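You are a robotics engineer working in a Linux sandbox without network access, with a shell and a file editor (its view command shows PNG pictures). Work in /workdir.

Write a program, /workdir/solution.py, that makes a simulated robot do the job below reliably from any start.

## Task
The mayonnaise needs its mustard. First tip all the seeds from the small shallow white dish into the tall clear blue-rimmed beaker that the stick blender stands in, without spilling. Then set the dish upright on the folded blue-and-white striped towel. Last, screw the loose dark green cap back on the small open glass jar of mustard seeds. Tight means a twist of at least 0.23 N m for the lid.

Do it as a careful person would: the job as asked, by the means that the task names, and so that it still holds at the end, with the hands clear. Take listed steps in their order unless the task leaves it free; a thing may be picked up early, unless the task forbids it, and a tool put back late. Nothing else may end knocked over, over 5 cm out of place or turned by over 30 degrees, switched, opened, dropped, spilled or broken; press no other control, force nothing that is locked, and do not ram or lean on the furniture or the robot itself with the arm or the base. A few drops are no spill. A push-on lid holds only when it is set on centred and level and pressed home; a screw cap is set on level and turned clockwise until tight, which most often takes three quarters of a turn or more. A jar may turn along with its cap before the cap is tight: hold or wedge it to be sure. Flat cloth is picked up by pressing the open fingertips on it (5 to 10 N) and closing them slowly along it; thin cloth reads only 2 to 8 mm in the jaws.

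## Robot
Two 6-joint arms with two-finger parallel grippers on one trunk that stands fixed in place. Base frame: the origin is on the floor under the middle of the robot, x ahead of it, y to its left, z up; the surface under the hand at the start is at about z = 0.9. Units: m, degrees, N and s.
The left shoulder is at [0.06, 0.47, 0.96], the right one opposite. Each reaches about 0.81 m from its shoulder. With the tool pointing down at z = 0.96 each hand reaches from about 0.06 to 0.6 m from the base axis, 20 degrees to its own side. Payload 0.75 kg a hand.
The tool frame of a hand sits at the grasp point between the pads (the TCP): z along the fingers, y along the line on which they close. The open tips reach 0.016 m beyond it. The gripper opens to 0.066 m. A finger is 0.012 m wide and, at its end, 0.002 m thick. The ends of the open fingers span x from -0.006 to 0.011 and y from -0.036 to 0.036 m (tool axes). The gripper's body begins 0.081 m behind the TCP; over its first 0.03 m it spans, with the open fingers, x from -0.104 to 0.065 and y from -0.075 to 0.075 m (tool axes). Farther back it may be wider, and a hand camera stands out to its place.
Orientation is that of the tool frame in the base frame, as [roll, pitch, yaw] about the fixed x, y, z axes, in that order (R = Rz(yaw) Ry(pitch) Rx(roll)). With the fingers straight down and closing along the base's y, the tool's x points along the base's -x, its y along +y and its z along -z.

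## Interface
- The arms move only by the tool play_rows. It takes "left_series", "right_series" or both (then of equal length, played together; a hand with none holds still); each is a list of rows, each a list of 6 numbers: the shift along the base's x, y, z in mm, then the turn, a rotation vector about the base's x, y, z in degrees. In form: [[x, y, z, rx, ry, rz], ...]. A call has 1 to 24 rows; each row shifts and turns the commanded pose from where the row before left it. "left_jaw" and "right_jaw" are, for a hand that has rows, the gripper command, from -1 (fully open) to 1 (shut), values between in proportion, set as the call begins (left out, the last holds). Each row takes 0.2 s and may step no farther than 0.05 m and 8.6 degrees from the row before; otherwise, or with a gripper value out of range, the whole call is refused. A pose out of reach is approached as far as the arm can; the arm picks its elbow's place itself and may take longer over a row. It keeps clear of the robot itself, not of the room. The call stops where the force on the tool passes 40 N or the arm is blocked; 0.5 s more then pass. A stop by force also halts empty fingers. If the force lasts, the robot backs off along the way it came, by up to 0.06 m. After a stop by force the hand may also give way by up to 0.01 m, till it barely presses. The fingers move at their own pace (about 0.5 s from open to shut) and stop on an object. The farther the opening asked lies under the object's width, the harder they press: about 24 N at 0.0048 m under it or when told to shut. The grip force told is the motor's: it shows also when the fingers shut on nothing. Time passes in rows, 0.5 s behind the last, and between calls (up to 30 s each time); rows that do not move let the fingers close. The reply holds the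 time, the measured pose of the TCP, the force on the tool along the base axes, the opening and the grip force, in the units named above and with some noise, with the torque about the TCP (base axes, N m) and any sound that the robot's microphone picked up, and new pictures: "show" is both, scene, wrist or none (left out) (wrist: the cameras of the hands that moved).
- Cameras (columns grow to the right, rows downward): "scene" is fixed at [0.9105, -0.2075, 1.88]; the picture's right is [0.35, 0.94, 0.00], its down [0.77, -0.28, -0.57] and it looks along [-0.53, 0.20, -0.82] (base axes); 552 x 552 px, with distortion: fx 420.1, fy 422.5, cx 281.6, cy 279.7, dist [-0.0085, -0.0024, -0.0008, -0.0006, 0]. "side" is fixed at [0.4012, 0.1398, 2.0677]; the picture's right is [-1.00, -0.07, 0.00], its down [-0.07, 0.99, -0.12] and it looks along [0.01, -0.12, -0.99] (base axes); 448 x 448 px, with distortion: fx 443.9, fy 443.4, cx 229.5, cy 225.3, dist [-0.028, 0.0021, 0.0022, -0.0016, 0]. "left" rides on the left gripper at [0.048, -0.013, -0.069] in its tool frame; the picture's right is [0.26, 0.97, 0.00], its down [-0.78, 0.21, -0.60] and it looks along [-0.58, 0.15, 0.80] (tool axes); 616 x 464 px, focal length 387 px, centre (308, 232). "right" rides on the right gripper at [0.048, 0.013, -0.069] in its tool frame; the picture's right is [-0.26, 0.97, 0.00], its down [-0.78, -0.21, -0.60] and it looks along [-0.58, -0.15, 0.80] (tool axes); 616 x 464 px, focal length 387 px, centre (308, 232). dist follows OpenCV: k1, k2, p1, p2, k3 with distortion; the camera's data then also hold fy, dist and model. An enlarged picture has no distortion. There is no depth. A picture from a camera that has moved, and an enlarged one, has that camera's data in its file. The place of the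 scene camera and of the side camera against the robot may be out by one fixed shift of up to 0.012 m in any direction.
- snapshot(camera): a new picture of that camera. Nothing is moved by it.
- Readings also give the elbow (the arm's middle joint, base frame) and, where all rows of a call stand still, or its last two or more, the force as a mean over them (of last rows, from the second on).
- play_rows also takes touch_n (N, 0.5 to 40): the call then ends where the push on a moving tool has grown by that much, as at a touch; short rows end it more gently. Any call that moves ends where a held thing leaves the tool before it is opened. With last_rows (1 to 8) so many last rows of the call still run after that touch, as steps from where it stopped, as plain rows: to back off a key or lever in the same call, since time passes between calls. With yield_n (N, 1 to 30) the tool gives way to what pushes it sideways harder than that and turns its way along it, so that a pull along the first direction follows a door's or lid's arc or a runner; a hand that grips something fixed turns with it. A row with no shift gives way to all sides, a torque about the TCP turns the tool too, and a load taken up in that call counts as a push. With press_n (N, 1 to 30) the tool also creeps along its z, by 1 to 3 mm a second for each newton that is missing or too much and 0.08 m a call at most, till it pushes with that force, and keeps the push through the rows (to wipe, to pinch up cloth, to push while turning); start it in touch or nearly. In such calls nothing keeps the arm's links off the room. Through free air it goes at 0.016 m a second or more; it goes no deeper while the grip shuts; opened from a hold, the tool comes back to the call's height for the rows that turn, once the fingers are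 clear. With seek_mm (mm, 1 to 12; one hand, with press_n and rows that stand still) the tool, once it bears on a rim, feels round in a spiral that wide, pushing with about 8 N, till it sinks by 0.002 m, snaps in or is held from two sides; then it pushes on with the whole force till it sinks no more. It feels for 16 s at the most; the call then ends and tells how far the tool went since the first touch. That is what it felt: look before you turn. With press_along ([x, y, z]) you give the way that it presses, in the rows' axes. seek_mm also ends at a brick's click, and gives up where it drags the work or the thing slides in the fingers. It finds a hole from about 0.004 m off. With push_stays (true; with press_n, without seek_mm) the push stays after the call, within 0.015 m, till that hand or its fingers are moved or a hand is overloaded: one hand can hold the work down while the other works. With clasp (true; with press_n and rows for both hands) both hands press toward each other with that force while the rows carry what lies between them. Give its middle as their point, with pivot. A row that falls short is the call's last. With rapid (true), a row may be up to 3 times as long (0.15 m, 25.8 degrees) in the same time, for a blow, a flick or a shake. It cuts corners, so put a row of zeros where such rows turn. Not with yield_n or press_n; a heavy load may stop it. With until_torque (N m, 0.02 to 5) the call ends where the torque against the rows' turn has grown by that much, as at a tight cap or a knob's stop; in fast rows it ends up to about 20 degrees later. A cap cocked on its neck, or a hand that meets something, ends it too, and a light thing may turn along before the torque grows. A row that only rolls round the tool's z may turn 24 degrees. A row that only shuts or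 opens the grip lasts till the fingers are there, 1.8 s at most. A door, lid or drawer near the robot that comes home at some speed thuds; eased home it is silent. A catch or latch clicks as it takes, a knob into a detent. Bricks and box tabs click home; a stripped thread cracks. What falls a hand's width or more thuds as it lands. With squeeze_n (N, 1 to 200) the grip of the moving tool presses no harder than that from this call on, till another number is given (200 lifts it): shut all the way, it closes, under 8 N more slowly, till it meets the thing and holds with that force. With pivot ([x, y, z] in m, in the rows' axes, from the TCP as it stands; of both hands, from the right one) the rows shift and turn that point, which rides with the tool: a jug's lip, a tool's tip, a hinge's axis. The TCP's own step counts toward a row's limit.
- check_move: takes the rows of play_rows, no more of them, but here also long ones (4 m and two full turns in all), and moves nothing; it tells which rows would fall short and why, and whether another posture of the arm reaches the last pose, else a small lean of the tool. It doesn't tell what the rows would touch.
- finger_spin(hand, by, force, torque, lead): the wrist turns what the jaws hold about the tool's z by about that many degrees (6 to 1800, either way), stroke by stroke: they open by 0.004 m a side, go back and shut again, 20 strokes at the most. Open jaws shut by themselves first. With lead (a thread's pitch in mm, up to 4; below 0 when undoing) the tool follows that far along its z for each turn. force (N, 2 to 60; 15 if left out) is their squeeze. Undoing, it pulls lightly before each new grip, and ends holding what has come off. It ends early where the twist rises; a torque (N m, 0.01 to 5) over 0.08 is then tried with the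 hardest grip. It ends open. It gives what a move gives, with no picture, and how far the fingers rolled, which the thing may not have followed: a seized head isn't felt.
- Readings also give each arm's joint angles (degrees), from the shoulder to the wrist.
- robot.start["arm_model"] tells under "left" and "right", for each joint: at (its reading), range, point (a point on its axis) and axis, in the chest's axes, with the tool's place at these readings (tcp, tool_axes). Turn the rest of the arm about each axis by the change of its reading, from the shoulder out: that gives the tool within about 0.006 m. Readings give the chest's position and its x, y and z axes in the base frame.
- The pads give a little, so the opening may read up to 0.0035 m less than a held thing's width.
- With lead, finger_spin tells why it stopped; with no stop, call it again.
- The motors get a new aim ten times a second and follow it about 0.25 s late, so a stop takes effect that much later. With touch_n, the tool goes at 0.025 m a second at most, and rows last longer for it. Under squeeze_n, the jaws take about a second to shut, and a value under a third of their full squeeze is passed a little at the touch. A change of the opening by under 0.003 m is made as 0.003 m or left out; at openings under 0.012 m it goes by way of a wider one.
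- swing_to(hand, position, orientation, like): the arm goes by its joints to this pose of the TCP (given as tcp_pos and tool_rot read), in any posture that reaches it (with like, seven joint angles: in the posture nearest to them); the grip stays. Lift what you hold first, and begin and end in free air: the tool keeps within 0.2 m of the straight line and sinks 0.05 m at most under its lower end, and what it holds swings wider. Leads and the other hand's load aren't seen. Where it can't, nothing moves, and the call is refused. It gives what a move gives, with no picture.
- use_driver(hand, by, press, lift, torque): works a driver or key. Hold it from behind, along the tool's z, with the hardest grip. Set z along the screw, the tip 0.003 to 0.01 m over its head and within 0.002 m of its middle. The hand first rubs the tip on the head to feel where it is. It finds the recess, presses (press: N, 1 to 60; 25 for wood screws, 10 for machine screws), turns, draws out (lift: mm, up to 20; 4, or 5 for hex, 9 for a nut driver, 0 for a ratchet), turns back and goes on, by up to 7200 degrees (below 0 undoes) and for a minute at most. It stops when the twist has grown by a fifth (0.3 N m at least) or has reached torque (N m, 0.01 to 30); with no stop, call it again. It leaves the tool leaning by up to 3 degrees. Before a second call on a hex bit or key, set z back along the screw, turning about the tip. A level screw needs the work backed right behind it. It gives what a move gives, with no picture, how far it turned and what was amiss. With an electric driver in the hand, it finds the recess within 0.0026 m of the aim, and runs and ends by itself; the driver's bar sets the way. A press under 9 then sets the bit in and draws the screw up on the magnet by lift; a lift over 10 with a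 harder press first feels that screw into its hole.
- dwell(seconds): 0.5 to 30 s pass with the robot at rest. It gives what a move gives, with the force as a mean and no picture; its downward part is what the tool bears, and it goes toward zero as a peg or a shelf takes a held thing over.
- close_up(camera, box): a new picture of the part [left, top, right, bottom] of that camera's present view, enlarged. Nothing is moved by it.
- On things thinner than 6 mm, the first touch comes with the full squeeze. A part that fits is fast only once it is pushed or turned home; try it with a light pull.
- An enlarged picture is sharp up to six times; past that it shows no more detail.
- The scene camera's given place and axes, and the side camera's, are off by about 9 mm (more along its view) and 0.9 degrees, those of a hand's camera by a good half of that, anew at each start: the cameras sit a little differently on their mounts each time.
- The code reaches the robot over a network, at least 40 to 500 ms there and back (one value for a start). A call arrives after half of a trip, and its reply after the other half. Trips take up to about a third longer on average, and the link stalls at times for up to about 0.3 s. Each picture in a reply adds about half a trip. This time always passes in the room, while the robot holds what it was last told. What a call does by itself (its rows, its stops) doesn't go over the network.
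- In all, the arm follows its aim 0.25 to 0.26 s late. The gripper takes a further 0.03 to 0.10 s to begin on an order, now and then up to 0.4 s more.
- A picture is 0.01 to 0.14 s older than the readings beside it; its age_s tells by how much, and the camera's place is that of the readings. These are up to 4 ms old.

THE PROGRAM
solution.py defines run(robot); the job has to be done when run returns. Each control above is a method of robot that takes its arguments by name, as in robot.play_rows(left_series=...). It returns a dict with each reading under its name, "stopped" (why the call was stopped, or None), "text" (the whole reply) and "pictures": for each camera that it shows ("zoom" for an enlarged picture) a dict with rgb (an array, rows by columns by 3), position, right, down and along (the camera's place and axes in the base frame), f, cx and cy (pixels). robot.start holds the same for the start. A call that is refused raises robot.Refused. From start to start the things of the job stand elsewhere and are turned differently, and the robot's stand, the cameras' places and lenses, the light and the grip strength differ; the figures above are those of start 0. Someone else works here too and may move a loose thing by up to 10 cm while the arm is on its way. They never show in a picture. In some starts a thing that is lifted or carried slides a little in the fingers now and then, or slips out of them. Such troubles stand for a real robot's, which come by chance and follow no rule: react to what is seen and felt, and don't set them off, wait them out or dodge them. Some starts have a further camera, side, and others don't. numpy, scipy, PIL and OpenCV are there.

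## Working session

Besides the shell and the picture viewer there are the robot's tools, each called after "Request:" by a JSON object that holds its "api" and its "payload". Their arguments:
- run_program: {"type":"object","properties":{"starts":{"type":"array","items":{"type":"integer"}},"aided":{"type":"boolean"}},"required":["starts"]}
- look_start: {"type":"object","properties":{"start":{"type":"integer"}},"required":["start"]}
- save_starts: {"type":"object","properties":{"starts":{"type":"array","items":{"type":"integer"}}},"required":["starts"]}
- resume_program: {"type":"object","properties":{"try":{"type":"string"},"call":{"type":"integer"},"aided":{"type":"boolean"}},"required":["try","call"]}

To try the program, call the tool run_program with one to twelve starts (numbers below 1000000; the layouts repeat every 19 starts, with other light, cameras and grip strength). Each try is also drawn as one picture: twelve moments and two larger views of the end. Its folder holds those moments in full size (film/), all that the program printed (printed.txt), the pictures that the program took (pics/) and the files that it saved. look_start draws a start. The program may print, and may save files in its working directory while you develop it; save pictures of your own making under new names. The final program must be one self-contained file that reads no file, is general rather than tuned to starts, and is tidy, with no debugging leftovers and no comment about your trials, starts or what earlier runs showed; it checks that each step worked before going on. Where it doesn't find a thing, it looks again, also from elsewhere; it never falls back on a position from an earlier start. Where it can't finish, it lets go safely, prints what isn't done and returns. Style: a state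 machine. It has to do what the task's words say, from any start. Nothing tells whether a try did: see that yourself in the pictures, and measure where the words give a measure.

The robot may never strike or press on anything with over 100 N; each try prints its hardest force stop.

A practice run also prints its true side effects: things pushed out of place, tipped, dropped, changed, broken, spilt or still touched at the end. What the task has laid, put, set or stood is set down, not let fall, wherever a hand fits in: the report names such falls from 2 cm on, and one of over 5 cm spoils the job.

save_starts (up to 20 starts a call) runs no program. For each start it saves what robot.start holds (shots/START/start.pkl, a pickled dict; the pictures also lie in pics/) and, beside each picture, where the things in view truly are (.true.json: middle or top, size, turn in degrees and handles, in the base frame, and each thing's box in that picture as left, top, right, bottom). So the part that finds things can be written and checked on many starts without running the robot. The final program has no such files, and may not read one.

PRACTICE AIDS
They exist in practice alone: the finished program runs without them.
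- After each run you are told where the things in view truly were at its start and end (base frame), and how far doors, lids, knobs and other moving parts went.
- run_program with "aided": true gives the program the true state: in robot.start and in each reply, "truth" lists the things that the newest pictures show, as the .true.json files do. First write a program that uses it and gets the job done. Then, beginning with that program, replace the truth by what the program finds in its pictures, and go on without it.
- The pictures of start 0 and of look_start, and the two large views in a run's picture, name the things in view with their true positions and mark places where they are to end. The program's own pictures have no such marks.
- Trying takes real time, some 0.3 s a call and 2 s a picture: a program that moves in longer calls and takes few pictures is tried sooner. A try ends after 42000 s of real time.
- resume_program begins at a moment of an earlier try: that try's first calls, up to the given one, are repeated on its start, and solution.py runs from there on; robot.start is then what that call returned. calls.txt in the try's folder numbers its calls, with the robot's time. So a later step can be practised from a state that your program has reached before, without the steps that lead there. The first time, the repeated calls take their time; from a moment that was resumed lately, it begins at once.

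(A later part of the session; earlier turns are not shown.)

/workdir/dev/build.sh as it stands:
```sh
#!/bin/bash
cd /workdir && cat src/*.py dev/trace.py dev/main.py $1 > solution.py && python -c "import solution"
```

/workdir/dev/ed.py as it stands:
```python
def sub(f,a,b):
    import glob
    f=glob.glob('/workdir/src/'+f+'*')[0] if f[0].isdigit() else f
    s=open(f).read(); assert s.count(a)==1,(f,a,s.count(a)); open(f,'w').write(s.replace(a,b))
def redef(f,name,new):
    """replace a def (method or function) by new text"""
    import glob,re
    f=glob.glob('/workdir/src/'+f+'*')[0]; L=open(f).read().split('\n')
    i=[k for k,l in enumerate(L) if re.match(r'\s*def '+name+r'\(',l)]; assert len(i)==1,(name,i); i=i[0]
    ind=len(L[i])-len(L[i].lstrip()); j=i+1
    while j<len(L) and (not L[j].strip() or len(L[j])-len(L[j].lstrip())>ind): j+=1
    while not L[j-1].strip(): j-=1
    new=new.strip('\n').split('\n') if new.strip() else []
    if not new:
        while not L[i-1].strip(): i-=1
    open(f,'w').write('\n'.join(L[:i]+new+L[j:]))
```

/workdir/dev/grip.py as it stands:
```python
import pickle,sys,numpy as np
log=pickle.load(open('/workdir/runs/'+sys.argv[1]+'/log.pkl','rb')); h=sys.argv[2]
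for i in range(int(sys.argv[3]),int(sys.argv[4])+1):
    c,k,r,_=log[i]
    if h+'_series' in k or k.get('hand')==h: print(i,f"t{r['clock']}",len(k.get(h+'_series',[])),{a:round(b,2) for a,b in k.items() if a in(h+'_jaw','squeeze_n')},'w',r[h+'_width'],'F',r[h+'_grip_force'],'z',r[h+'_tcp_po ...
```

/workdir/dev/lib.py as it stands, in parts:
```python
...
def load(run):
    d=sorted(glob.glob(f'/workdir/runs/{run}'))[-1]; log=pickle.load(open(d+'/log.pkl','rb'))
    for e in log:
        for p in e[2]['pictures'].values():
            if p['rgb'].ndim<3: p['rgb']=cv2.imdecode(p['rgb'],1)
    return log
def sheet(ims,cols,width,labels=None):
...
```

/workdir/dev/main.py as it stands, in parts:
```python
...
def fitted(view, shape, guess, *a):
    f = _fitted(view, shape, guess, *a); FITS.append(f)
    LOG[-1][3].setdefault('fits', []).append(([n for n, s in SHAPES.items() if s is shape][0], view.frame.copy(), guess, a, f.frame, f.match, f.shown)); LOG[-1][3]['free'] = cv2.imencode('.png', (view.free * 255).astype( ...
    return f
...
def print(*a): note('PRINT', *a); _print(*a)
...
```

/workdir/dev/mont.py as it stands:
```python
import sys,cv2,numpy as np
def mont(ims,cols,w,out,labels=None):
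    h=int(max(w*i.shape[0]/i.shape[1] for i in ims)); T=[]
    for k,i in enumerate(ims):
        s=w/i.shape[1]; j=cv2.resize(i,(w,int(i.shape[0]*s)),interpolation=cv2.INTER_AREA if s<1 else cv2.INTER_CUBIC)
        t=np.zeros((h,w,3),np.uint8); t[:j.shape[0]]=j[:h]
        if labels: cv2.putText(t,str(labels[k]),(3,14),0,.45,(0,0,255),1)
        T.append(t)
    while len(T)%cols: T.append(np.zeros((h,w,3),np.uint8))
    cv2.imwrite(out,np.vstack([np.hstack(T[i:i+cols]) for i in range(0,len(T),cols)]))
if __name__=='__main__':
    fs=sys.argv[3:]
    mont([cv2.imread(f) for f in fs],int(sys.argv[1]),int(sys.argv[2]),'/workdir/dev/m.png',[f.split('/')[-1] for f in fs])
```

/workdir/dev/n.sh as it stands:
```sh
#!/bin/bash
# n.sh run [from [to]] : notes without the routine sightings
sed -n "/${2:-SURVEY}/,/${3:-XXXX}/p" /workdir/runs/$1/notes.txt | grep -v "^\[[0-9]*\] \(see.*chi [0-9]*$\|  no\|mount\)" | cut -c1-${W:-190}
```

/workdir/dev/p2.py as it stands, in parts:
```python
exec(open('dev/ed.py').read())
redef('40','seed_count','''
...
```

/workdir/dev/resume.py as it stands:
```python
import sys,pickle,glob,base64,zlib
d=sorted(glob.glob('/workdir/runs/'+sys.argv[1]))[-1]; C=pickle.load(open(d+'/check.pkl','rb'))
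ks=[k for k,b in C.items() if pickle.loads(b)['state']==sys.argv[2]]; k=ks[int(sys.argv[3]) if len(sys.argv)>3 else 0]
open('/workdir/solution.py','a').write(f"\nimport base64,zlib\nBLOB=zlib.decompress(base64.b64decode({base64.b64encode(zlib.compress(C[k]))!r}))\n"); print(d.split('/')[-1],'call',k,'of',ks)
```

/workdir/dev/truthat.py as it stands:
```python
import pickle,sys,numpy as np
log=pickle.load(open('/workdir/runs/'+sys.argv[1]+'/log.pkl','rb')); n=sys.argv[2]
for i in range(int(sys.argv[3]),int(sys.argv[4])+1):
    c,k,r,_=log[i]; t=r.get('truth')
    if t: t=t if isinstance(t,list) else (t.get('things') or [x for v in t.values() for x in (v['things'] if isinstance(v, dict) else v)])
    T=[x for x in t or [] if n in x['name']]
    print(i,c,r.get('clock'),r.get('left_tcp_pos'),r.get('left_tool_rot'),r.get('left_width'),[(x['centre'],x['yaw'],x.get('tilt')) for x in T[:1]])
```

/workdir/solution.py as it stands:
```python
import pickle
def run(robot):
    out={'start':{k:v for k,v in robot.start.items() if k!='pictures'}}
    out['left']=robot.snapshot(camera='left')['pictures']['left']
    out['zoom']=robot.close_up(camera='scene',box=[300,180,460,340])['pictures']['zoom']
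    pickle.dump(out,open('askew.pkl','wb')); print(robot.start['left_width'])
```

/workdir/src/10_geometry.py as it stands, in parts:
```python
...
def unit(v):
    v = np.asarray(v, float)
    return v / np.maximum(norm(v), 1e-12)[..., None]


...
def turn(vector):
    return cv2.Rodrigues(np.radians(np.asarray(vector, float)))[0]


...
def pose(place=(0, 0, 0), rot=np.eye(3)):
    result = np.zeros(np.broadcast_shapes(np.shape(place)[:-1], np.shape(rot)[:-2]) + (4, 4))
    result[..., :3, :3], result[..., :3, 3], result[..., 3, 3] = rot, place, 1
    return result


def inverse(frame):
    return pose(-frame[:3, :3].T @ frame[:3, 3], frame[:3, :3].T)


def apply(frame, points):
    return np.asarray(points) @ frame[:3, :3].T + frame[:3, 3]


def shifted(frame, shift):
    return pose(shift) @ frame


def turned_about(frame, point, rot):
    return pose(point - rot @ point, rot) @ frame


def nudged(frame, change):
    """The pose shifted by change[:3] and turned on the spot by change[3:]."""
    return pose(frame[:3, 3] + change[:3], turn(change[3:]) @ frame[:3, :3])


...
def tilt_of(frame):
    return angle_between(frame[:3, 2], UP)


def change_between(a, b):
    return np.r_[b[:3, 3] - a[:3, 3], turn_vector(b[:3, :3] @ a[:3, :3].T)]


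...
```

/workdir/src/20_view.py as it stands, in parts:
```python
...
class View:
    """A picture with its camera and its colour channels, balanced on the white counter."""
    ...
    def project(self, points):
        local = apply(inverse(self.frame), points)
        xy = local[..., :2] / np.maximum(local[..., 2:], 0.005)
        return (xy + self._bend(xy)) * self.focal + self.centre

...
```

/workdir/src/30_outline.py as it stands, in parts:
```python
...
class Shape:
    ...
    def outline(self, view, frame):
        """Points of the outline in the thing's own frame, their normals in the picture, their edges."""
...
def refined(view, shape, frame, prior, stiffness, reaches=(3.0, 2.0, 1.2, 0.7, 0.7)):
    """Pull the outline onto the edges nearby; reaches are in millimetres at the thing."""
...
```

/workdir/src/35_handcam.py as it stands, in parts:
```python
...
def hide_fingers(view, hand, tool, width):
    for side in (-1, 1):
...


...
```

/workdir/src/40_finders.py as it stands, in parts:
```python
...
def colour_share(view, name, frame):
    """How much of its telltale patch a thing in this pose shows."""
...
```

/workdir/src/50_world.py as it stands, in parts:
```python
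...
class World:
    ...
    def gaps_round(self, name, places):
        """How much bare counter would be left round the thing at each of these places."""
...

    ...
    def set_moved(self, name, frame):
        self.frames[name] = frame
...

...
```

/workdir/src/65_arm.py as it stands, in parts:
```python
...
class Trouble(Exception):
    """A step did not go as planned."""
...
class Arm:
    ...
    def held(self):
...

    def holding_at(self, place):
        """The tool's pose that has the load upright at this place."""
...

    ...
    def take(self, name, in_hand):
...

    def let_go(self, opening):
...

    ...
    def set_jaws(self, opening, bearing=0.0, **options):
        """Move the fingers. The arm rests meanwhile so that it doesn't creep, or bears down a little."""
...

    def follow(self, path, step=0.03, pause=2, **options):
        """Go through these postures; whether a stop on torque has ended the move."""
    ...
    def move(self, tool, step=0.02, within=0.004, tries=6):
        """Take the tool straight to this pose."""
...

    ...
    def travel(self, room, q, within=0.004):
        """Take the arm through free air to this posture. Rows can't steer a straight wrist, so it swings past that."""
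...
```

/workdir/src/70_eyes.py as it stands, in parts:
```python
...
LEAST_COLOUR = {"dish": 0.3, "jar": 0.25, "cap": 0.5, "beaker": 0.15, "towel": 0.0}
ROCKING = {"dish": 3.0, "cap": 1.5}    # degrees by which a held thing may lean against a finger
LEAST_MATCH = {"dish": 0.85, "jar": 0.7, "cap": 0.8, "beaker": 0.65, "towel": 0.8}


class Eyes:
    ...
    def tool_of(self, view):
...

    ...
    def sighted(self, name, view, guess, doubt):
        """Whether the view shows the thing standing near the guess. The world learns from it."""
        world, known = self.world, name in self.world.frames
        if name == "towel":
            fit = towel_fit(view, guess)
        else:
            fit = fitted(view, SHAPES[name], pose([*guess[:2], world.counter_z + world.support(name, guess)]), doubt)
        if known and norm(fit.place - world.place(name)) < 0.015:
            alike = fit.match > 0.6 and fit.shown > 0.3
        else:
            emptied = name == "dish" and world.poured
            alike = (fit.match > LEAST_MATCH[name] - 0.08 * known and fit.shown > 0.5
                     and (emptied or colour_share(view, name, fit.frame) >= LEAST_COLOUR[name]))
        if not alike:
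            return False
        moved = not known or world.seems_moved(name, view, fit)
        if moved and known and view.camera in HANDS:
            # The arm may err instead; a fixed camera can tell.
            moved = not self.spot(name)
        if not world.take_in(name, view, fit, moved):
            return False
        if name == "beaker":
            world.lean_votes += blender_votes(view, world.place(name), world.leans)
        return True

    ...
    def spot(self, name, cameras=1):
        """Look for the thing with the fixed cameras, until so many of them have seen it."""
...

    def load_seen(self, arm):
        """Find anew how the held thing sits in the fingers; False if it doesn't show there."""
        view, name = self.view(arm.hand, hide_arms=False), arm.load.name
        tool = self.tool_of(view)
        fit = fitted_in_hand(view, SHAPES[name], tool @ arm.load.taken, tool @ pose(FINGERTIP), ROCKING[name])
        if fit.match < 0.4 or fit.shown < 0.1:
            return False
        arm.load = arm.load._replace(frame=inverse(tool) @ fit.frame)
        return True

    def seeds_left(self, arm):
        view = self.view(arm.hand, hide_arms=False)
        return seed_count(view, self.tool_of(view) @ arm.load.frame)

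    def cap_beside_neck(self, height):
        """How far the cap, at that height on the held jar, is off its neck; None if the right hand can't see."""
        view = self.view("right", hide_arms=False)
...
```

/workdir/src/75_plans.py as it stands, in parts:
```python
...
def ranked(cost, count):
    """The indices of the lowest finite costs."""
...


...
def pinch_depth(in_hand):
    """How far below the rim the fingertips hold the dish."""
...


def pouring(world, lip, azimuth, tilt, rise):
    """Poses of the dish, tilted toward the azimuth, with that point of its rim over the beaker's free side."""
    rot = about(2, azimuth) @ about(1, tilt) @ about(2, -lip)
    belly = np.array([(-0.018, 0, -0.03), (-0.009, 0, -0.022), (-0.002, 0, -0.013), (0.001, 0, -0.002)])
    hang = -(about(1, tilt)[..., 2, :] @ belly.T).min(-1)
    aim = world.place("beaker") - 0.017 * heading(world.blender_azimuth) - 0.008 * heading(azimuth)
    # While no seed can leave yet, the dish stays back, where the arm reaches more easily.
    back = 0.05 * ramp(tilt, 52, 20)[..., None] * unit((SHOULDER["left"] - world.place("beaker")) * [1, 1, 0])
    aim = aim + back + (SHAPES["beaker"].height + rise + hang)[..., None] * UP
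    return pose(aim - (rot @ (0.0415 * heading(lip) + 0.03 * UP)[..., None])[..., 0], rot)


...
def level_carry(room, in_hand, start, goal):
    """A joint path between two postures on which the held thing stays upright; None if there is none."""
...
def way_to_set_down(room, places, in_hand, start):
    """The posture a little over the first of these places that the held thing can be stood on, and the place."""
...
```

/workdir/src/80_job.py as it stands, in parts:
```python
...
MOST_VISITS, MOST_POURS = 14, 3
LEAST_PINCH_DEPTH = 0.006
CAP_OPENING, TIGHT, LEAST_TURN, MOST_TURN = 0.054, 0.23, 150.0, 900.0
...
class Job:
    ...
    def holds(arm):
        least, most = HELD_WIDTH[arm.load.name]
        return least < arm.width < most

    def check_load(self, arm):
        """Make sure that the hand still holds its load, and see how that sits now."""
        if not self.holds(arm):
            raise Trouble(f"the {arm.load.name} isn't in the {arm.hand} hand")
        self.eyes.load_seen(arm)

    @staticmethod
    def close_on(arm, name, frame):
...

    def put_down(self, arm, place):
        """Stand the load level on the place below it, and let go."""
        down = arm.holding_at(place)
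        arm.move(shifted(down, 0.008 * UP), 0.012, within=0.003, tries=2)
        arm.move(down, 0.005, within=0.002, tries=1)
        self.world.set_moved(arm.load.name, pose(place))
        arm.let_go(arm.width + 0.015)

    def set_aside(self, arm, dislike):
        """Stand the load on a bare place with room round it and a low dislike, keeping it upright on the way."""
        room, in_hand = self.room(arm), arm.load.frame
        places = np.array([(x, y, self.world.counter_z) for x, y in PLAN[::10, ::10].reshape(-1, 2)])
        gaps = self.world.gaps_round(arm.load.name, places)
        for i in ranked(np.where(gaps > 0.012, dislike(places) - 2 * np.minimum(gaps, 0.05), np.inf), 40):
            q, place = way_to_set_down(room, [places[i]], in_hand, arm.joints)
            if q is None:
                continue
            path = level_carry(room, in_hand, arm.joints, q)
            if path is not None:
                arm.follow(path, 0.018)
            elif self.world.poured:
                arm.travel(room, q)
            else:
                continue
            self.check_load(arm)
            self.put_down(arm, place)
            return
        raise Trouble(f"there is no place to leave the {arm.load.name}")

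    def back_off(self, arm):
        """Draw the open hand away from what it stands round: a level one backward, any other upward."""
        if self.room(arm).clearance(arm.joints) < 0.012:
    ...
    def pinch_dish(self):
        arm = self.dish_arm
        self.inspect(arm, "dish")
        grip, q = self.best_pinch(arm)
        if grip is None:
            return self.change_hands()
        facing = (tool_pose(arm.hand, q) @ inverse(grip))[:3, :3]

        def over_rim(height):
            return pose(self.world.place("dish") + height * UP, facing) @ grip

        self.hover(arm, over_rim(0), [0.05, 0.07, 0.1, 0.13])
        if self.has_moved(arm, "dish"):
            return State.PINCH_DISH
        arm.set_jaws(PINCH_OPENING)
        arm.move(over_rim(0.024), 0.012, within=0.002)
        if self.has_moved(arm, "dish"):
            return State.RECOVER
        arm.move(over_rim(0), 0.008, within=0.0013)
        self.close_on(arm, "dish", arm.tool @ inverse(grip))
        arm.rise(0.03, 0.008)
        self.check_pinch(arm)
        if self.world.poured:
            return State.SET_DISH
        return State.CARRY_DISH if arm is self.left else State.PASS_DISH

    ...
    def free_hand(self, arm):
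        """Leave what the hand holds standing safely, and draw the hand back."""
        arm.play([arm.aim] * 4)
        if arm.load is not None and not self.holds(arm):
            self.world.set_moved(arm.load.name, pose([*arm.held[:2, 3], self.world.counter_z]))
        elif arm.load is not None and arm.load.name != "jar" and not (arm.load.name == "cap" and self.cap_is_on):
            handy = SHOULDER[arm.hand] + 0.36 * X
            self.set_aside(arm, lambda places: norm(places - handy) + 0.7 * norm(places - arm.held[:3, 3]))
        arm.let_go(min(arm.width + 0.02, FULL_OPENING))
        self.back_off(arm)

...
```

View /workdir/dev/m.png

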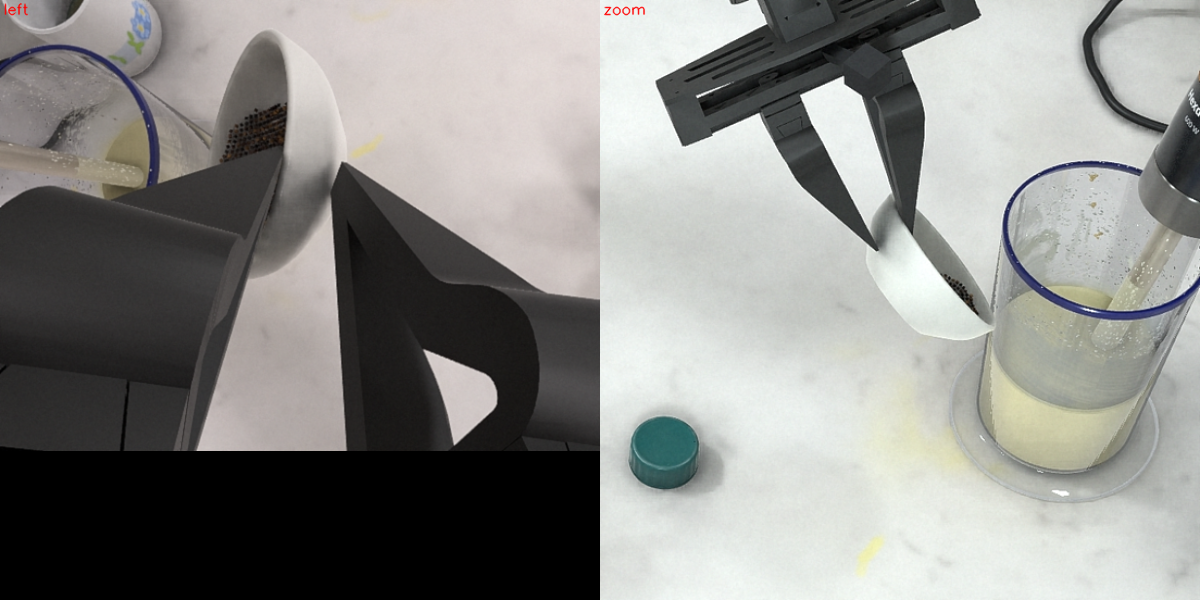

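```bash
cd /workdir && cat > dev/p3.py <<'EOF'
exec(open('dev/ed.py').read())
redef('30','fitted_in_hand','''
def fitted_in_hand(view, shape, taken, pinch, play, rocking):
    """The best pose of a held shape. Since it was taken it can only have slid and swung between the fingers."""
    axes, lever = pinch[:3, :3].T, taken[:3, 3] - pinch[:3, 3]
    slides = np.hstack([axes, 0 * axes]) * np.c_[[0.002, play, 0.002]]
    swings = np.hstack([np.radians(np.cross(axes, lever)), axes]) * np.c_[[rocking, 4.0, rocking]]
    sinking = np.r_[-0.005 * unit(taken[:3, 2] - axes[1] * (axes[1] @ taken[:3, 2])), 0, 0, 0]
    ways = np.vstack([slides, swings, sinking])
    stiffness = 4 * np.linalg.inv(ways.T @ ways)
    starts = [sunk * sinking + aside * slides[1] for sunk in range(4) for aside in (-1.5, 0, 1.5)]
    starts += [sinking + swung * swings[1] for swung in (-2.5, 2.5)]
    fits = [refined(view, shape, nudged(taken, start), taken, stiffness) for start in starts]

    def merit(fit):
        change = change_between(taken, fit.frame)
        return fit.match - 0.001 * change @ stiffness @ change

    return max(fits, key=merit)
''')
sub('70','''ROCKING = {"dish": 3.0, "cap": 1.5}    # degrees by which a held thing may lean against a finger
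LEAST_MATCH = {"dish": 0.85, "jar": 0.7, "cap": 0.8, "beaker": 0.65, "towel": 0.8}
''','''LEAST_MATCH = {"dish": 0.85, "jar": 0.7, "cap": 0.8, "beaker": 0.65, "towel": 0.8}
PLAY = {"dish": (0.002, 3.0), "cap": (0.001, 1.5)}    # how far a held thing may sit and lean toward a finger
''')
redef('70','load_seen','''
    def load_seen(self, arm):
        """Find anew how the held thing sits in the fingers; False if it doesn't show there."""
        view, name = self.view(arm.hand, hide_arms=False), arm.load.name
        tool = self.tool_of(view)
        taken, pinch = tool @ arm.load.taken, tool @ pose(FINGERTIP)
        fits = [fitted_in_hand(view, SHAPES[name], taken, pinch, *PLAY[name])]
        if name == "dish" and fits[0].match < 0.6:
            drooping = [turned_about(taken, pinch[:3, 3], turn(angle * taken[:3, 1])) for angle in (15, 35, 55)]
            fits += [fitted(view, SHAPES[name], guess, 0.015, 12.0) for guess in drooping]
        fit = max(fits, key=lambda fit: fit.match)
        if fit.match < 0.4 or fit.shown < 0.1:
            return False
        arm.load = arm.load._replace(frame=inverse(tool) @ fit.frame)
        return True
''')
EOF
python dev/p3.py && dev/build.sh && cat > dev/t65.py <<'EOF'
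exec(open('/workdir/dev/lib.py').read())
import time
d=pickle.load(open('/workdir/runs/019_start16/askew.pkl','rb'))
D=pickle.load(open('/workdir/dev/helds.pkl','rb')); e=[x for x in D if x['run']=='018_start16' and x['i']==44][0]
f=e['fit']; v=View(d['left'],'left'); v.frame=f[1]; taken=f[2]; pinch=f[3][0]; tool=pinch@inverse(pose(FINGERTIP)); hide_fingers(v,'left',tool,0.0159)
t=time.time()
fits=[fitted_in_hand(v,SHAPES['dish'],taken,pinch,*PLAY['dish'])]
fits+=[fitted(v,SHAPES['dish'],turned_about(taken, pinch[:3, 3], turn(a * taken[:3, 1])),0.015,12.) for a in (15,35,55)]
print(time.time()-t)
ims=[]
for g in fits:
    rel=inverse(taken)@g.frame
    print(round(g.match,2),round(g.shown,2),tilt_of(rel).round(),(apply(rel,.015*UP)*1e3).round(), apply(rel,SHAPES['dish'].parts[0][0])[:,2].min(), pinch_depth(inverse(tool)@g.frame))
    im=d['left']['rgb'].copy(); pts,_,ed=SHAPES['dish'].outline(v,g.frame)
    for u,ee in zip(v.project(apply(g.frame,pts))[::2],ed[::2]): cv2.circle(im,tuple(np.clip(u,-999,9999).astype(int).tolist()),2,(255,0,0) if ee<2 else (0,200,0),-1)
    ims.append(im)
sheet(ims,4,380,['']*4)
EOF
python dev/t65.py 2>&1 | tail
```

```text
2.0803544521331787
0.38 0.71 2.0 [ 1.  1. 10.] -0.006304962311404504 0.01065242556939433
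0.54 0.7 24.0 [-10. -11. -20.] -0.043212383100057504 -0.007286957652434922
0.93 0.56 55.0 [-19. -10. -17.] -0.04744718929342274 0.01045131401789878
0.72 0.66 75.0 [-22.  -8.  -9.] -0.04710681291523566 0.022045963794167504
```

View /workdir/dev/m.png

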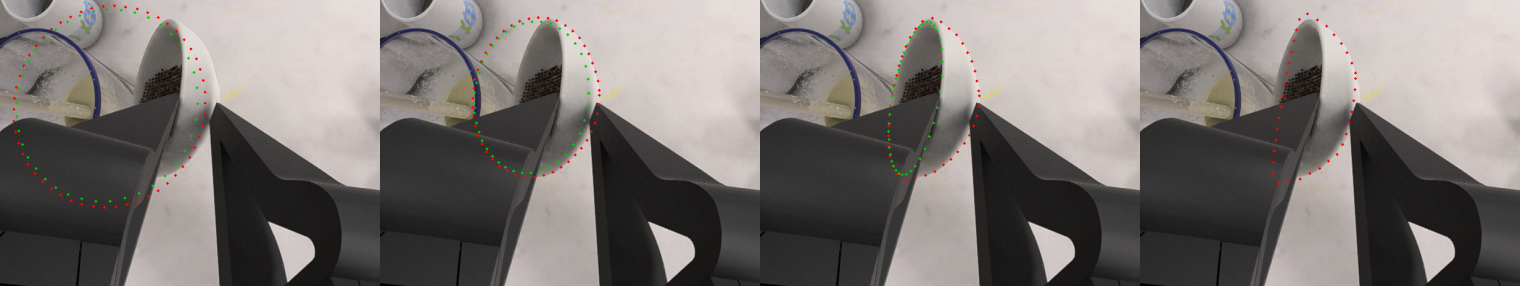

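```bash
cd /workdir && cat > dev/p4.py <<'EOF'
exec(open('dev/ed.py').read())
redef('70','load_seen','''
    def load_seen(self, arm):
        """Find anew how the held thing sits in the fingers; False if it doesn't show there."""
        view, name = self.view(arm.hand, hide_arms=False), arm.load.name
        tool = self.tool_of(view)
        taken, pinch = tool @ arm.load.taken, tool @ pose(FINGERTIP)
        fit = fitted_in_hand(view, SHAPES[name], taken, pinch, *PLAY[name])
        if name == "dish" and fit.match < 0.6:
            for droop in (15, 30, 45, 60):
                guess = turned_about(taken, pinch[:3, 3], turn(droop * taken[:3, 1]))
                other = fitted(view, SHAPES[name], guess, 0.015, 12.0)
                fit = other if other.match > max(fit.match, 0.7) else fit
        if fit.match < 0.4 or fit.shown < 0.1:
            return False
        arm.load = arm.load._replace(frame=inverse(tool) @ fit.frame)
        return True
''')
sub('75','''def pouring(world''','''def droop_of(load):
    """How far a dish that has tipped in the fingers hangs below its place there; 0 for one that hasn't."""
    change = inverse(load.taken) @ load.frame
    if load.name != "dish" or tilt_of(change) < 20:
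        return 0.0
    return -apply(change, SHAPES["dish"].parts[0][0])[:, 2].min()


def pouring(world''')
sub('80','''        least, most = HELD_WIDTH[arm.load.name]
        return least < arm.width < most
''','''        return arm.width > HELD_WIDTH[arm.load.name][0]
''')
sub('80','LEAST_PINCH_DEPTH = 0.006','LEAST_PINCH_DEPTH = 0.008')
redef('80','put_down','''
    def put_down(self, arm, place):
        """Stand the load level on the place below it, and let go. A drooping dish is rolled level on the counter."""
        droop = droop_of(arm.load)
        if droop:
            arm.take("dish", arm.load.taken)
            down = arm.holding_at(place)
            arm.move(shifted(down, droop * (UP + 0.8 * arm.held[:3, 0])), 0.008, within=0.002)
            arm.set_jaws(0, squeeze_n=4)
            arm.move(down, 0.004, within=0.002, tries=1)
        else:
            down = arm.holding_at(place)
            arm.move(shifted(down, 0.008 * UP), 0.012, within=0.003, tries=2)
            arm.move(down, 0.005, within=0.002, tries=1)
        self.world.set_moved(arm.load.name, pose(place))
        arm.let_go(arm.width + 0.015)
''')
redef('80','set_aside','''
    def set_aside(self, arm, dislike):
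        """Stand the load on a bare place with room round it and a low dislike, keeping it upright on the way."""
        room, droop = self.room(arm), droop_of(arm.load)
        in_hand = arm.load.taken if droop else arm.load.frame
        places = np.array([(x, y, self.world.counter_z) for x, y in PLAN[::10, ::10].reshape(-1, 2)])
        gaps = self.world.gaps_round(arm.load.name, places)
        for i in ranked(np.where(gaps > 0.012, dislike(places) - 2 * np.minimum(gaps, 0.05), np.inf), 40):
            q, _ = way_to_set_down(room, [places[i] + droop * UP], in_hand, arm.joints)
            if q is None:
                continue
            path = level_carry(room, in_hand, arm.joints, q)
            if path is not None:
                arm.follow(path, 0.018)
            elif self.world.poured:
                arm.travel(room, q)
            else:
                continue
            self.check_load(arm)
            self.put_down(arm, places[i])
            return
        raise Trouble(f"there is no place to leave the {arm.load.name}")
''')
redef('80','check_pinch','''
    def check_pinch(self, arm, least_depth=LEAST_PINCH_DEPTH):
        self.check_load(arm)
        if droop_of(arm.load) or pinch_depth(arm.load.frame) < least_depth:
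            raise Trouble("the dish has slipped in the fingers")
''')
sub('80','''        arm = self.dish_arm
        self.eyes.spot("towel")
        towel =''','''        arm = self.dish_arm
        self.check_pinch(arm, 0.0)
        self.eyes.spot("towel")
        towel =''')
sub('70','''            emptied = name == "dish" and world.poured
            alike = (fit.match > LEAST_MATCH[name] - 0.08 * known and fit.shown > 0.5
                     and (emptied or colour_share(view, name, fit.frame) >= LEAST_COLOUR[name]))
''','''            coloured = known and name == "dish" or colour_share(view, name, fit.frame) >= LEAST_COLOUR[name]
            alike = fit.match > LEAST_MATCH[name] - 0.08 * known and fit.shown > 0.5 and coloured
''')
EOF
python dev/p4.py && dev/build.sh && python dev/resume.py 018_start16 RECOVER 0; cat src/50_world.py
```

```text
018_start16 call 47 of [47, 105, 162, 219, 276, 342]
# --------------------------------------------------------------------------------------
# What is known: one Kalman filter over the joints' and cameras' errors and the things' places
# --------------------------------------------------------------------------------------

THINGS = ("dish", "jar", "cap", "beaker", "towel")
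# The radius and the height that each thing takes up.
FOOTPRINT = {"dish": (0.043, 0.03), "jar": (0.022, 0.104), "cap": (0.02, 0.018), "beaker": (0.056, 0.155),
             "towel": (0.1, TOWEL_HEIGHT)}
TILT_DOUBT = {"dish": 1.0, "jar": 0.5, "cap": 2.0, "beaker": 0.8, "towel": 30.0}
POSTURE_DOUBT = np.array([0.05, 0.1, 0.1, 0.3, 0.3, 0.3])


class World:
    def __init__(self):
        camera = [0.008] * 3 + [0.55] * 3
        joints = [0.8, 0.4, 0.4, 3.0, 2.0, 3.2]
        blocks = {"left": joints, "right": joints, "scene": camera, "side": camera, "counter": [0.004]}
        blocks.update({name: [1.0, 1.0] for name in THINGS})
        ends = np.cumsum([len(doubts) for doubts in blocks.values()])
        self.part = {key: slice(end - len(blocks[key]), end) for key, end in zip(blocks, ends)}
        self.state = np.zeros(ends[-1])
        self.doubt = np.diag(np.concatenate(list(blocks.values())) ** 2)
        self.mount, self.last_posture = {}, {}
        self.frames, self.poured = {}, False
        self.front = self.free_depth = 0.0
        self.leans = np.arange(-180.0, 180.0, 4.0)
        self.lean_votes = np.zeros(len(self.leans))
        for hand in HANDS:
            # However the joints err, the fingertips lie within some millimetres of their reading.
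            working = pose(SHOULDER[hand] + 0.5 * X, pointing(0, 90))
            slopes = tool_slopes(hand, postures(hand, working)[0])[:3] / 0.004
            block = self.part[hand]
            self.doubt[block, block] = np.linalg.inv(np.linalg.inv(self.doubt[block, block]) + slopes.T @ slopes)

    @property
    def counter_z(self):
        return COUNTER_Z + self.state[self.part["counter"]][0]

    @property
    def blender_azimuth(self):
        return self.leans[gaussian_filter1d(self.lean_votes, 2, mode="wrap").argmax()]

    def place(self, name):
        return self.frames[name][:3, 3].copy()

    def support(self, name, place):
        """How far above the counter the thing stands at that place."""
        if name == "towel" or "towel" not in self.frames:
            return 0.0
        return TOWEL_HEIGHT * (norm((place - self.place("towel"))[:2]) < TOWEL_SIDE / 2)

    def gaps_round(self, name, places):
        """How much bare counter would be left round the thing at each of these places."""
        gaps = [places[..., 0] - self.front - 0.015, self.free_depth - 0.025 - places[..., 0]]
        gaps += [norm((places - self.place(other))[..., :2]) - FOOTPRINT[other][0]
                 for other in self.frames if other != name]
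        return np.min(gaps, axis=0) - FOOTPRINT[name][0]

    def joint_errors(self, hand):
        return self.state[self.part[hand]]

    def camera_frame(self, view, state=None):
        errors = (self.state if state is None else state)[self.part[view.camera]]
        if view.camera in HANDS:
            return tool_pose(view.camera, view.joints_read + errors) @ self.mount[view.camera]
        return nudged(view.given, errors)

    def set_moved(self, name, frame):
        self.frames[name] = frame
        self.doubt = self._loosened(name)

    def change_posture(self, hand, joints_read):
        """An arm errs a little differently in each posture."""
        travel = min(np.abs(joints_read - self.last_posture.get(hand, joints_read)).max() / 60, 2)
        self.doubt[self.part[hand], self.part[hand]] += np.diag(POSTURE_DOUBT ** 2) * travel
        self.last_posture[hand] = joints_read

    def seems_moved(self, name, view, fit):
        sighting = self._sighting(name, view, fit)
        return self._surprise(self.doubt, *sighting) > self._surprise(self._loosened(name), *sighting) + 11

    def take_in(self, name, view, fit, moved):
        """Learn from a sighting of a thing that stands upright; False if it can't be that."""
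        doubt = self._loosened(name) if moved else self.doubt
        miss, slopes, noise = self._sighting(name, view, fit)
        surprise = self._surprise(doubt, miss, slopes, noise)
        if surprise > 45:
            return False
        gain = doubt @ slopes.T @ np.linalg.inv(slopes @ doubt @ slopes.T + noise * max(1, surprise / 10))
        self.state = self.state - gain @ miss
        doubt = doubt - gain @ slopes @ doubt
        self.doubt = (doubt + doubt.T) / 2
        view.frame = self.camera_frame(view)
        self.frames[name] = pose(np.r_[self.state[self.part[name]], self.counter_z + self.support(name, fit.place)])
        if name != "beaker":
            self.free_depth = max(self.free_depth, self.place(name)[0] + 0.09)
        return True

    def _sighting(self, name, view, fit):
        """How the sighting differs from what is known, how that depends on the state, and its noise."""
        seen, raised = inverse(view.frame) @ fit.frame, self.support(name, fit.place)

        def misses(state):
            frame = self.camera_frame(view, state) @ seen
            foot = np.r_[state[self.part[name]], COUNTER_Z + raised + state[self.part["counter"]]]
            return np.r_[frame[:3, 3] - foot, np.degrees([-frame[1, 2], frame[0, 2]])]

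        miss = misses(self.state)
        slopes = np.column_stack([(misses(self.state + d) - miss) * 1e4 for d in 1e-4 * np.eye(len(self.state))])
        return miss, slopes, self._noise(name, view, fit, raised)

    @staticmethod
    def _surprise(doubt, miss, slopes, noise):
        return miss @ np.linalg.solve(slopes @ doubt @ slopes.T + noise, miss)

    def _loosened(self, name):
        doubt = self.doubt.copy()
        doubt[self.part[name], self.part[name]] += np.eye(2)
        return doubt

    @staticmethod
    def _noise(name, view, fit, raised):
        vague = np.diag(np.array([0.2, 0.2, 0.2, 30, 30, 1]) ** -2.0)
        noise = np.linalg.inv(fit.information + vague)[:5, :5]
        height = PATCHES[name][0]
        sight = fit.place + height * UP - view.frame[:3, 3]
        wobble = 0.2 if view.camera in HANDS else 0.03
        tilt = TILT_DOUBT[name] + 3 * (raised > 0)
        sources = [np.r_[0.01 * sight / max(fit.shown, 0.2) ** 2, 0, 0], np.r_[0, 0, 0.003 * (raised > 0), 0, 0]]
        for axis in np.eye(3):
            sources += [np.r_[0.0007 * axis, 0, 0],
                        wobble * np.r_[np.radians(np.cross(axis, sight)), axis[:2]],
                        tilt * np.r_[np.radians(np.cross(axis, -height * UP)), axis[:2]]]
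        return noise + np.array(sources).T @ np.array(sources)
```

```bash
cd /workdir && cat > dev/p5.py <<'EOF'
exec(open('dev/ed.py').read())
sub('80','''            handy = SHOULDER[arm.hand] + 0.36 * X
''','''            self.eyes.load_seen(arm)
            handy = SHOULDER[arm.hand] + 0.36 * X
''')
EOF
python dev/p5.py && cat > dev/stop_at.py <<'EOF'
def _stop(self): return State.DONE
Job.hold_jar = _stop
EOF
dev/build.sh dev/stop_at.py && python dev/resume.py 018_start16 RECOVER 0
```

```text
018_start16 call 47 of [47, 105, 162, 219, 276, 342]
```

Request:
{"api": "resume_program", "payload": {"try": "018_start16", "call": 47, "aided": true}}

```text
start 16: the program ran to its end; ended at 192 s after 68 calls; force stops 0; side effects: none; picture: runs/020_start16/film.png
truly, at the start (base frame, m): dish of mustard seeds middle [0.5, 0.07, 0.915], turned -90.0 degrees; blending beaker middle [0.643, 0.228, 0.977], turned -90.0 degrees; folded tea towel middle [0.333, -0.101, 0.908], turned 21.0 degrees; mustard seed jar middle [0.318, 0.101, 0.95], turned 132.0 degrees; lid middle [0.42, 0.2, 0.909], turned -90.0 degrees; double base unit drawer middle [0.478, -0.337, 0.778], slid to 0.0 (shut 0.0, open 0.475); top drawer middle [0.479, 0.315, 0.78], slid to 0.0 (shut 0.0, open 0.475)
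truly, at the end (base frame, m): dish of mustard seeds middle [0.333, -0.105, 0.932], turned -103.0 degrees; blending beaker middle [0.643, 0.228, 0.977], turned -90.0 degrees; folded tea towel middle [0.334, -0.103, 0.908], turned 21.0 degrees; mustard seed jar middle [0.318, 0.101, 0.95], turned 132.0 degrees; lid middle [0.42, 0.2, 0.909], turned -90.0 degrees; double base unit drawer middle [0.478, -0.337, 0.778], slid to 0.0 (shut 0.0, open 0.475)
truly, parts that move: double base unit drawer slides from 0 (shut) to 475 (open) mm: 0 at the start, 0 to 0 on the way, 0 at the end; top drawer slides from 0 (shut) to 475 (open) mm: 0 at the start, 0 to 0 on the way, 0 at the end; blender turbo key slides from 0 (shut) to 2 (open) mm: -0 at the start, -0 to -0 on the way, -0 at the end; blender on key slides from 0 (shut) to 2 (open) mm: -0 at the start, -0 to -0 on the way, -0 at the end; speed dial turns from 0 (shut) to 160 (open) degrees: 0 at the start, 0 to 0 on the way, 0 at the end; second drawer slides from 0 (shut) to 475 (open) mm: 0 at the start, 0 to 0 on the way, 0 at the end; kitchen scale tare button slides from 0 (shut) to 2 (open) mm: -0 at the start, -0 to -0 on the way, -0 at the end; socket switch turns from -9 (shut) to 9 (open) degrees: 9 at the start, 9 to 9 on the way, 9 at the end
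RECOVER: the left arm didn't get there: stopped in row 13 (left hand): the held thing left the tool; the commanded pose is now the measured one
RECOVER: the left arm didn't get there: stopped in row 8 (left hand): the held thing left the tool; the commanded pose is now the measured one
Done: tipping all the seeds into the beaker.
Done: setting the dish on the towel.
Not done: screwing the cap tight.
```

```bash
cd /workdir && dev/n.sh 020_start16 | cut -c1-200 | head -40; python dev/truthat.py 020_start16 dish 3 20 | cut -c1-200; python dev/grip.py 020_start16 left 3 20 | cut -c1-120
```

```text
3 play_rows 76.9 [0.393, 0.3984, 1.0148] [-159.4, -32.6, -51.8] 0.0159 [([0.418, 0.404, 0.978], -27.0, 54)]
4 snapshot None None None None [([0.418, 0.404, 0.978], -27.0, 54)]
5 play_rows 82.8 [0.4198, 0.4229, 0.9706] [-160.3, -32.5, -51.7] 0.0157 [([0.447, 0.433, 0.934], -26.0, 51)]
6 play_rows 84.8 [0.4195, 0.4232, 0.9701] [-160.4, -32.4, -51.6] 0.0162 [([0.447, 0.434, 0.934], -26.0, 50)]
7 play_rows 88.6 [0.4026, 0.4003, 0.9361] [-160.9, -32.6, -51.5] 0.0024 [([0.441, 0.428, 0.916], -14.0, 3)]
8 play_rows 90.1 [0.4026, 0.4003, 0.9361] [-160.9, -32.6, -51.5] 0.0024 [([0.441, 0.428, 0.916], -14.0, 3)]
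9 snapshot None None None None [([0.441, 0.428, 0.916], -14.0, 3)]
10 play_rows 93.5 [0.3979, 0.404, 0.9696] [-158.2, -30.6, -54.8] 0.0008 [([0.422, 0.412, 0.915], -13.0, 0)]
11 play_rows 95.1 [0.3979, 0.404, 0.9695] [-158.1, -30.5, -54.8] 0.0008 [([0.422, 0.412, 0.915], -13.0, 0)]
12 play_rows 97.3 [0.3981, 0.4041, 0.9695] [-158.0, -30.6, -54.8] 0.0208 [([0.422, 0.412, 0.915], -13.0, 0)]
13 play_rows 98.9 [0.398, 0.4041, 0.9694] [-158.0, -30.6, -54.8] 0.0208 [([0.422, 0.412, 0.915], -13.0, 0)]
14 play_rows 100.8 [0.398, 0.4041, 0.9692] [-158.0, -30.6, -54.8] 0.0208 [([0.422, 0.412, 0.915], -13.0, 0)]
15 play_rows 103.0 [0.3976, 0.4041, 0.969] [-158.1, -30.4, -54.8] 0.0659 [([0.422, 0.412, 0.915], -13.0, 0)]
16 play_rows 106.2 [0.3859, 0.4004, 1.0] [-151.5, 1.0, -96.8] 0.0659 [([0.422, 0.412, 0.915], -13.0, 0)]
17 snapshot None None None None [([0.422, 0.412, 0.915], -13.0, 0)]
18 play_rows 111.3 [0.3854, 0.3893, 0.9668] [-162.0, -31.7, -61.1] 0.0659 [([0.422, 0.412, 0.915], -13.0, 0)]
19 snapshot None None None None [([0.422, 0.412, 0.915], -13.0, 0)]
20 play_rows 113.9 [0.3846, 0.3898, 0.9662] [-162.1, -31.4, -61.1] 0.0235 [([0.422, 0.412, 0.915], -13.0, 0)]
3 t76.9 20 {} w 0.0159 F 21.8 z 1.0148 
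5 t82.8 12 {} w 0.0157 F 21.8 z 0.9706 
6 t84.8 6 {'squeeze_n': 4, 'left_jaw': 1.0} w 0.0162 F 5.6 z 0.9701 
7 t88.6 19 {} w 0.0024 F 5.8 z 0.9361 stopped in row 13 (left hand): the held thing left the tool; the commanded pose is
8 t90.1 4 {} w 0.0024 F 5.1 z 0.9361 
10 t93.5 16 {} w 0.0008 F 0.1 z 0.9696 stopped in row 8 (left hand): the held thing left the tool; the commanded pose is
11 t95.1 4 {} w 0.0008 F 0.0 z 0.9695 
12 t97.3 6 {'squeeze_n': 200, 'left_jaw': 0.37} w 0.0208 F 0.0 z 0.9695 
15 t103.0 6 {'left_jaw': -1.0} w 0.0659 F 0.0 z 0.969 
16 t106.2 12 {} w 0.0659 F 0.0 z 1.0 
18 t111.3 12 {} w 0.0659 F 0.0 z 0.9668 
20 t113.9 6 {'left_jaw': 0.27} w 0.0235 F 0.0 z 0.9662 
```

```bash
cd /workdir && cat dev/lib.py | head -60; cat > dev/show.py <<'EOF'
exec(open('/workdir/dev/lib.py').read())
log=load(sys.argv[1]); ims=[];lab=[]
size=int(sys.argv[2]); cols=int(sys.argv[3])
for i in map(int,sys.argv[4:]):
    for c,p in log[i][2]['pictures'].items(): ims.append(p['rgb']); lab.append(f'{i} {c}')
sheet(ims,cols,size,lab)
EOF
python dev/show.py 020_start16 500 3 9 17 19
```

```text
import glob,sys,pickle,json
sys.path.insert(0,'/workdir/dev')
for _f in sorted(glob.glob('/workdir/src/*.py')): exec(compile(open(_f).read(),_f,'exec'))
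from mont import mont
np.set_printoptions(precision=4,suppress=True,linewidth=200)
def rpose(r,h): return pose(r[h+'_tcp_pos'],Rotation.from_euler('xyz',r[h+'_tool_rot'],degrees=True).as_matrix())
def truth(s):
    T={}
    for f in glob.glob(f'/workdir/shots/{s%19}/pics/*.true.json'):
        for t in json.load(open(f))['things']: T[t['name']]=t
    return {k:np.array(T[n]['centre'][:2]+[.9]) for k,n in NAMES.items()}
NAMES=dict(dish='dish of mustard seeds',jar='mustard seed jar',cap='lid',beaker='blending beaker',towel='folded tea towel')
def hand_view(r,h,mount,key=None):
    t=rpose(r,h); v=View(r['pictures'][key or h],h); v.frame=t@mount; hide_fingers(v,h,t,r[h+'_width']); v.rgb=r['pictures'][key or h]['rgb']; return v
def mount_of(log,h):
    r=log[0][2]; nom=inverse(rpose(r,h))@View(r['pictures'][h]).given
    sh=[(View(r['pictures'][h]),r[h+'_width']) for t,k,r in log if t in('start','width','home','over') and h in r['pictures'] and r[h+'_width']>.045]
    return camera_mount(h,nom,sh)
def draw(v,rgb,shape,frame,size=None):
    pts,n,e=shape.outline(v,frame); u=v.project(apply(frame,pts)); c=(u.min(0)+u.max(0))/2; q=max(np.ptp(u,axis=0))*.6; k=(size or 300)/2/q
    M=np.array([[k,0,-(c[0]-q)*k],[0,k,-(c[1]-q)*k]]); im=cv2.warpAffine(rgb[...,::-1].copy(),M,(size or 300,)*2,flags=cv2.INTER_CUBIC)
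    for p,ee in zip(u[::2]*k+M[:,2],e[::2]): cv2.circle(im,(int(p[0]*16),int(p[1]*16)),14,(0,0,255) if ee<2 else (0,255,0),-1,cv2.LINE_AA,4)
    return im
def load(run):
    d=sorted(glob.glob(f'/workdir/runs/{run}'))[-1]; log=pickle.load(open(d+'/log.pkl','rb'))
    for e in log:
        for p in e[2]['pictures'].values():
            if p['rgb'].ndim<3: p['rgb']=cv2.imdecode(p['rgb'],1)
    return log
def sheet(ims,cols,width,labels=None):
    out=[]
    H=int(width*max(i.shape[0]/i.shape[1] for i in ims))
    for k,i in enumerate(ims):
        i=cv2.resize(np.ascontiguousarray(i[...,::-1]),(width,int(width*i.shape[0]/i.shape[1])),interpolation=cv2.INTER_AREA); i=np.pad(i,((0,H-i.shape[0]),(0,0),(0,0)))
        if labels: cv2.putText(i,str(labels[k]),(3,14),0,.5,(0,0,255),1,cv2.LINE_AA)
        out.append(i)
    while len(out)%cols: out.append(out[0]*0)
    cv2.imwrite('/workdir/dev/m.png',np.vstack([np.hstack(out[i:i+cols]) for i in range(0,len(out),cols)]))
def pics(log,idx): return [list(log[i][2]['pictures'].values())[0]['rgb'] for i in idx]
def overlay(log,i,k=-1,mask=True):
    e=log[i]; p=list(e[2]['pictures'].values())[0]; im=p['rgb'].copy()
    if 'fits' not in e[3]: return im
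    n,vf,g,a,fr,m,s=e[3]['fits'][k]; v=View(p); v.frame=vf
    if mask:
        free=cv2.imdecode(e[3]['free'],0); im[cv2.Canny(free,50,100)>0]=(0,255,255)
    pts,_,ed=SHAPES[n].outline(v,fr)
    for u,ee in zip(v.project(apply(fr,pts))[::2],ed[::2]): cv2.circle(im,tuple(np.clip(u,-999,9999).astype(int).tolist()),2,(255,0,0) if ee<2 else (0,200,0),-1)
    return im
def logged_view(log,i,k=0):
    e=log[i]; c,p=list(e[2]['pictures'].items())[0]; v=View(p,e[1].get('camera')); v.frame=e[3]['fits'][k][1]; v.free=cv2.imdecode(e[3]['free'],0).astype(np.float32)/255; v.rgb=p['rgb']; return v,e[3]['fits'][k][2]
def job_at(run,state,n=0):
    C=pickle.load(open(sorted(glob.glob('/workdir/runs/'+run))[-1]+'/check.pkl','rb')); d=[x for x in map(pickle.loads,C.values()) if x['state']==state][n]
    j=Job.__new__(Job); j.link=Link.__new__(Link); j.link.readings=d['readings']; j.world=World(); j.world.__dict__.update(d['world']); j.__dict__.update(d['job'])
    j.arms={h:Arm(h,j.link,j.world) for h in HANDS}; j.left,j.right=j.arms['left'],j.arms['right']
    for h,a in j.arms.items(): a.__dict__.update(d['arms'][h]); a.load=a.load and Load(*a.load)
    j.eyes=Eyes.__new__(Eyes); j.eyes.__dict__.update(d['eyes'],link=j.link,world=j.world,arms=j.arms); j.dish_arm=j.arms[d['dish_arm']]; return j
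```

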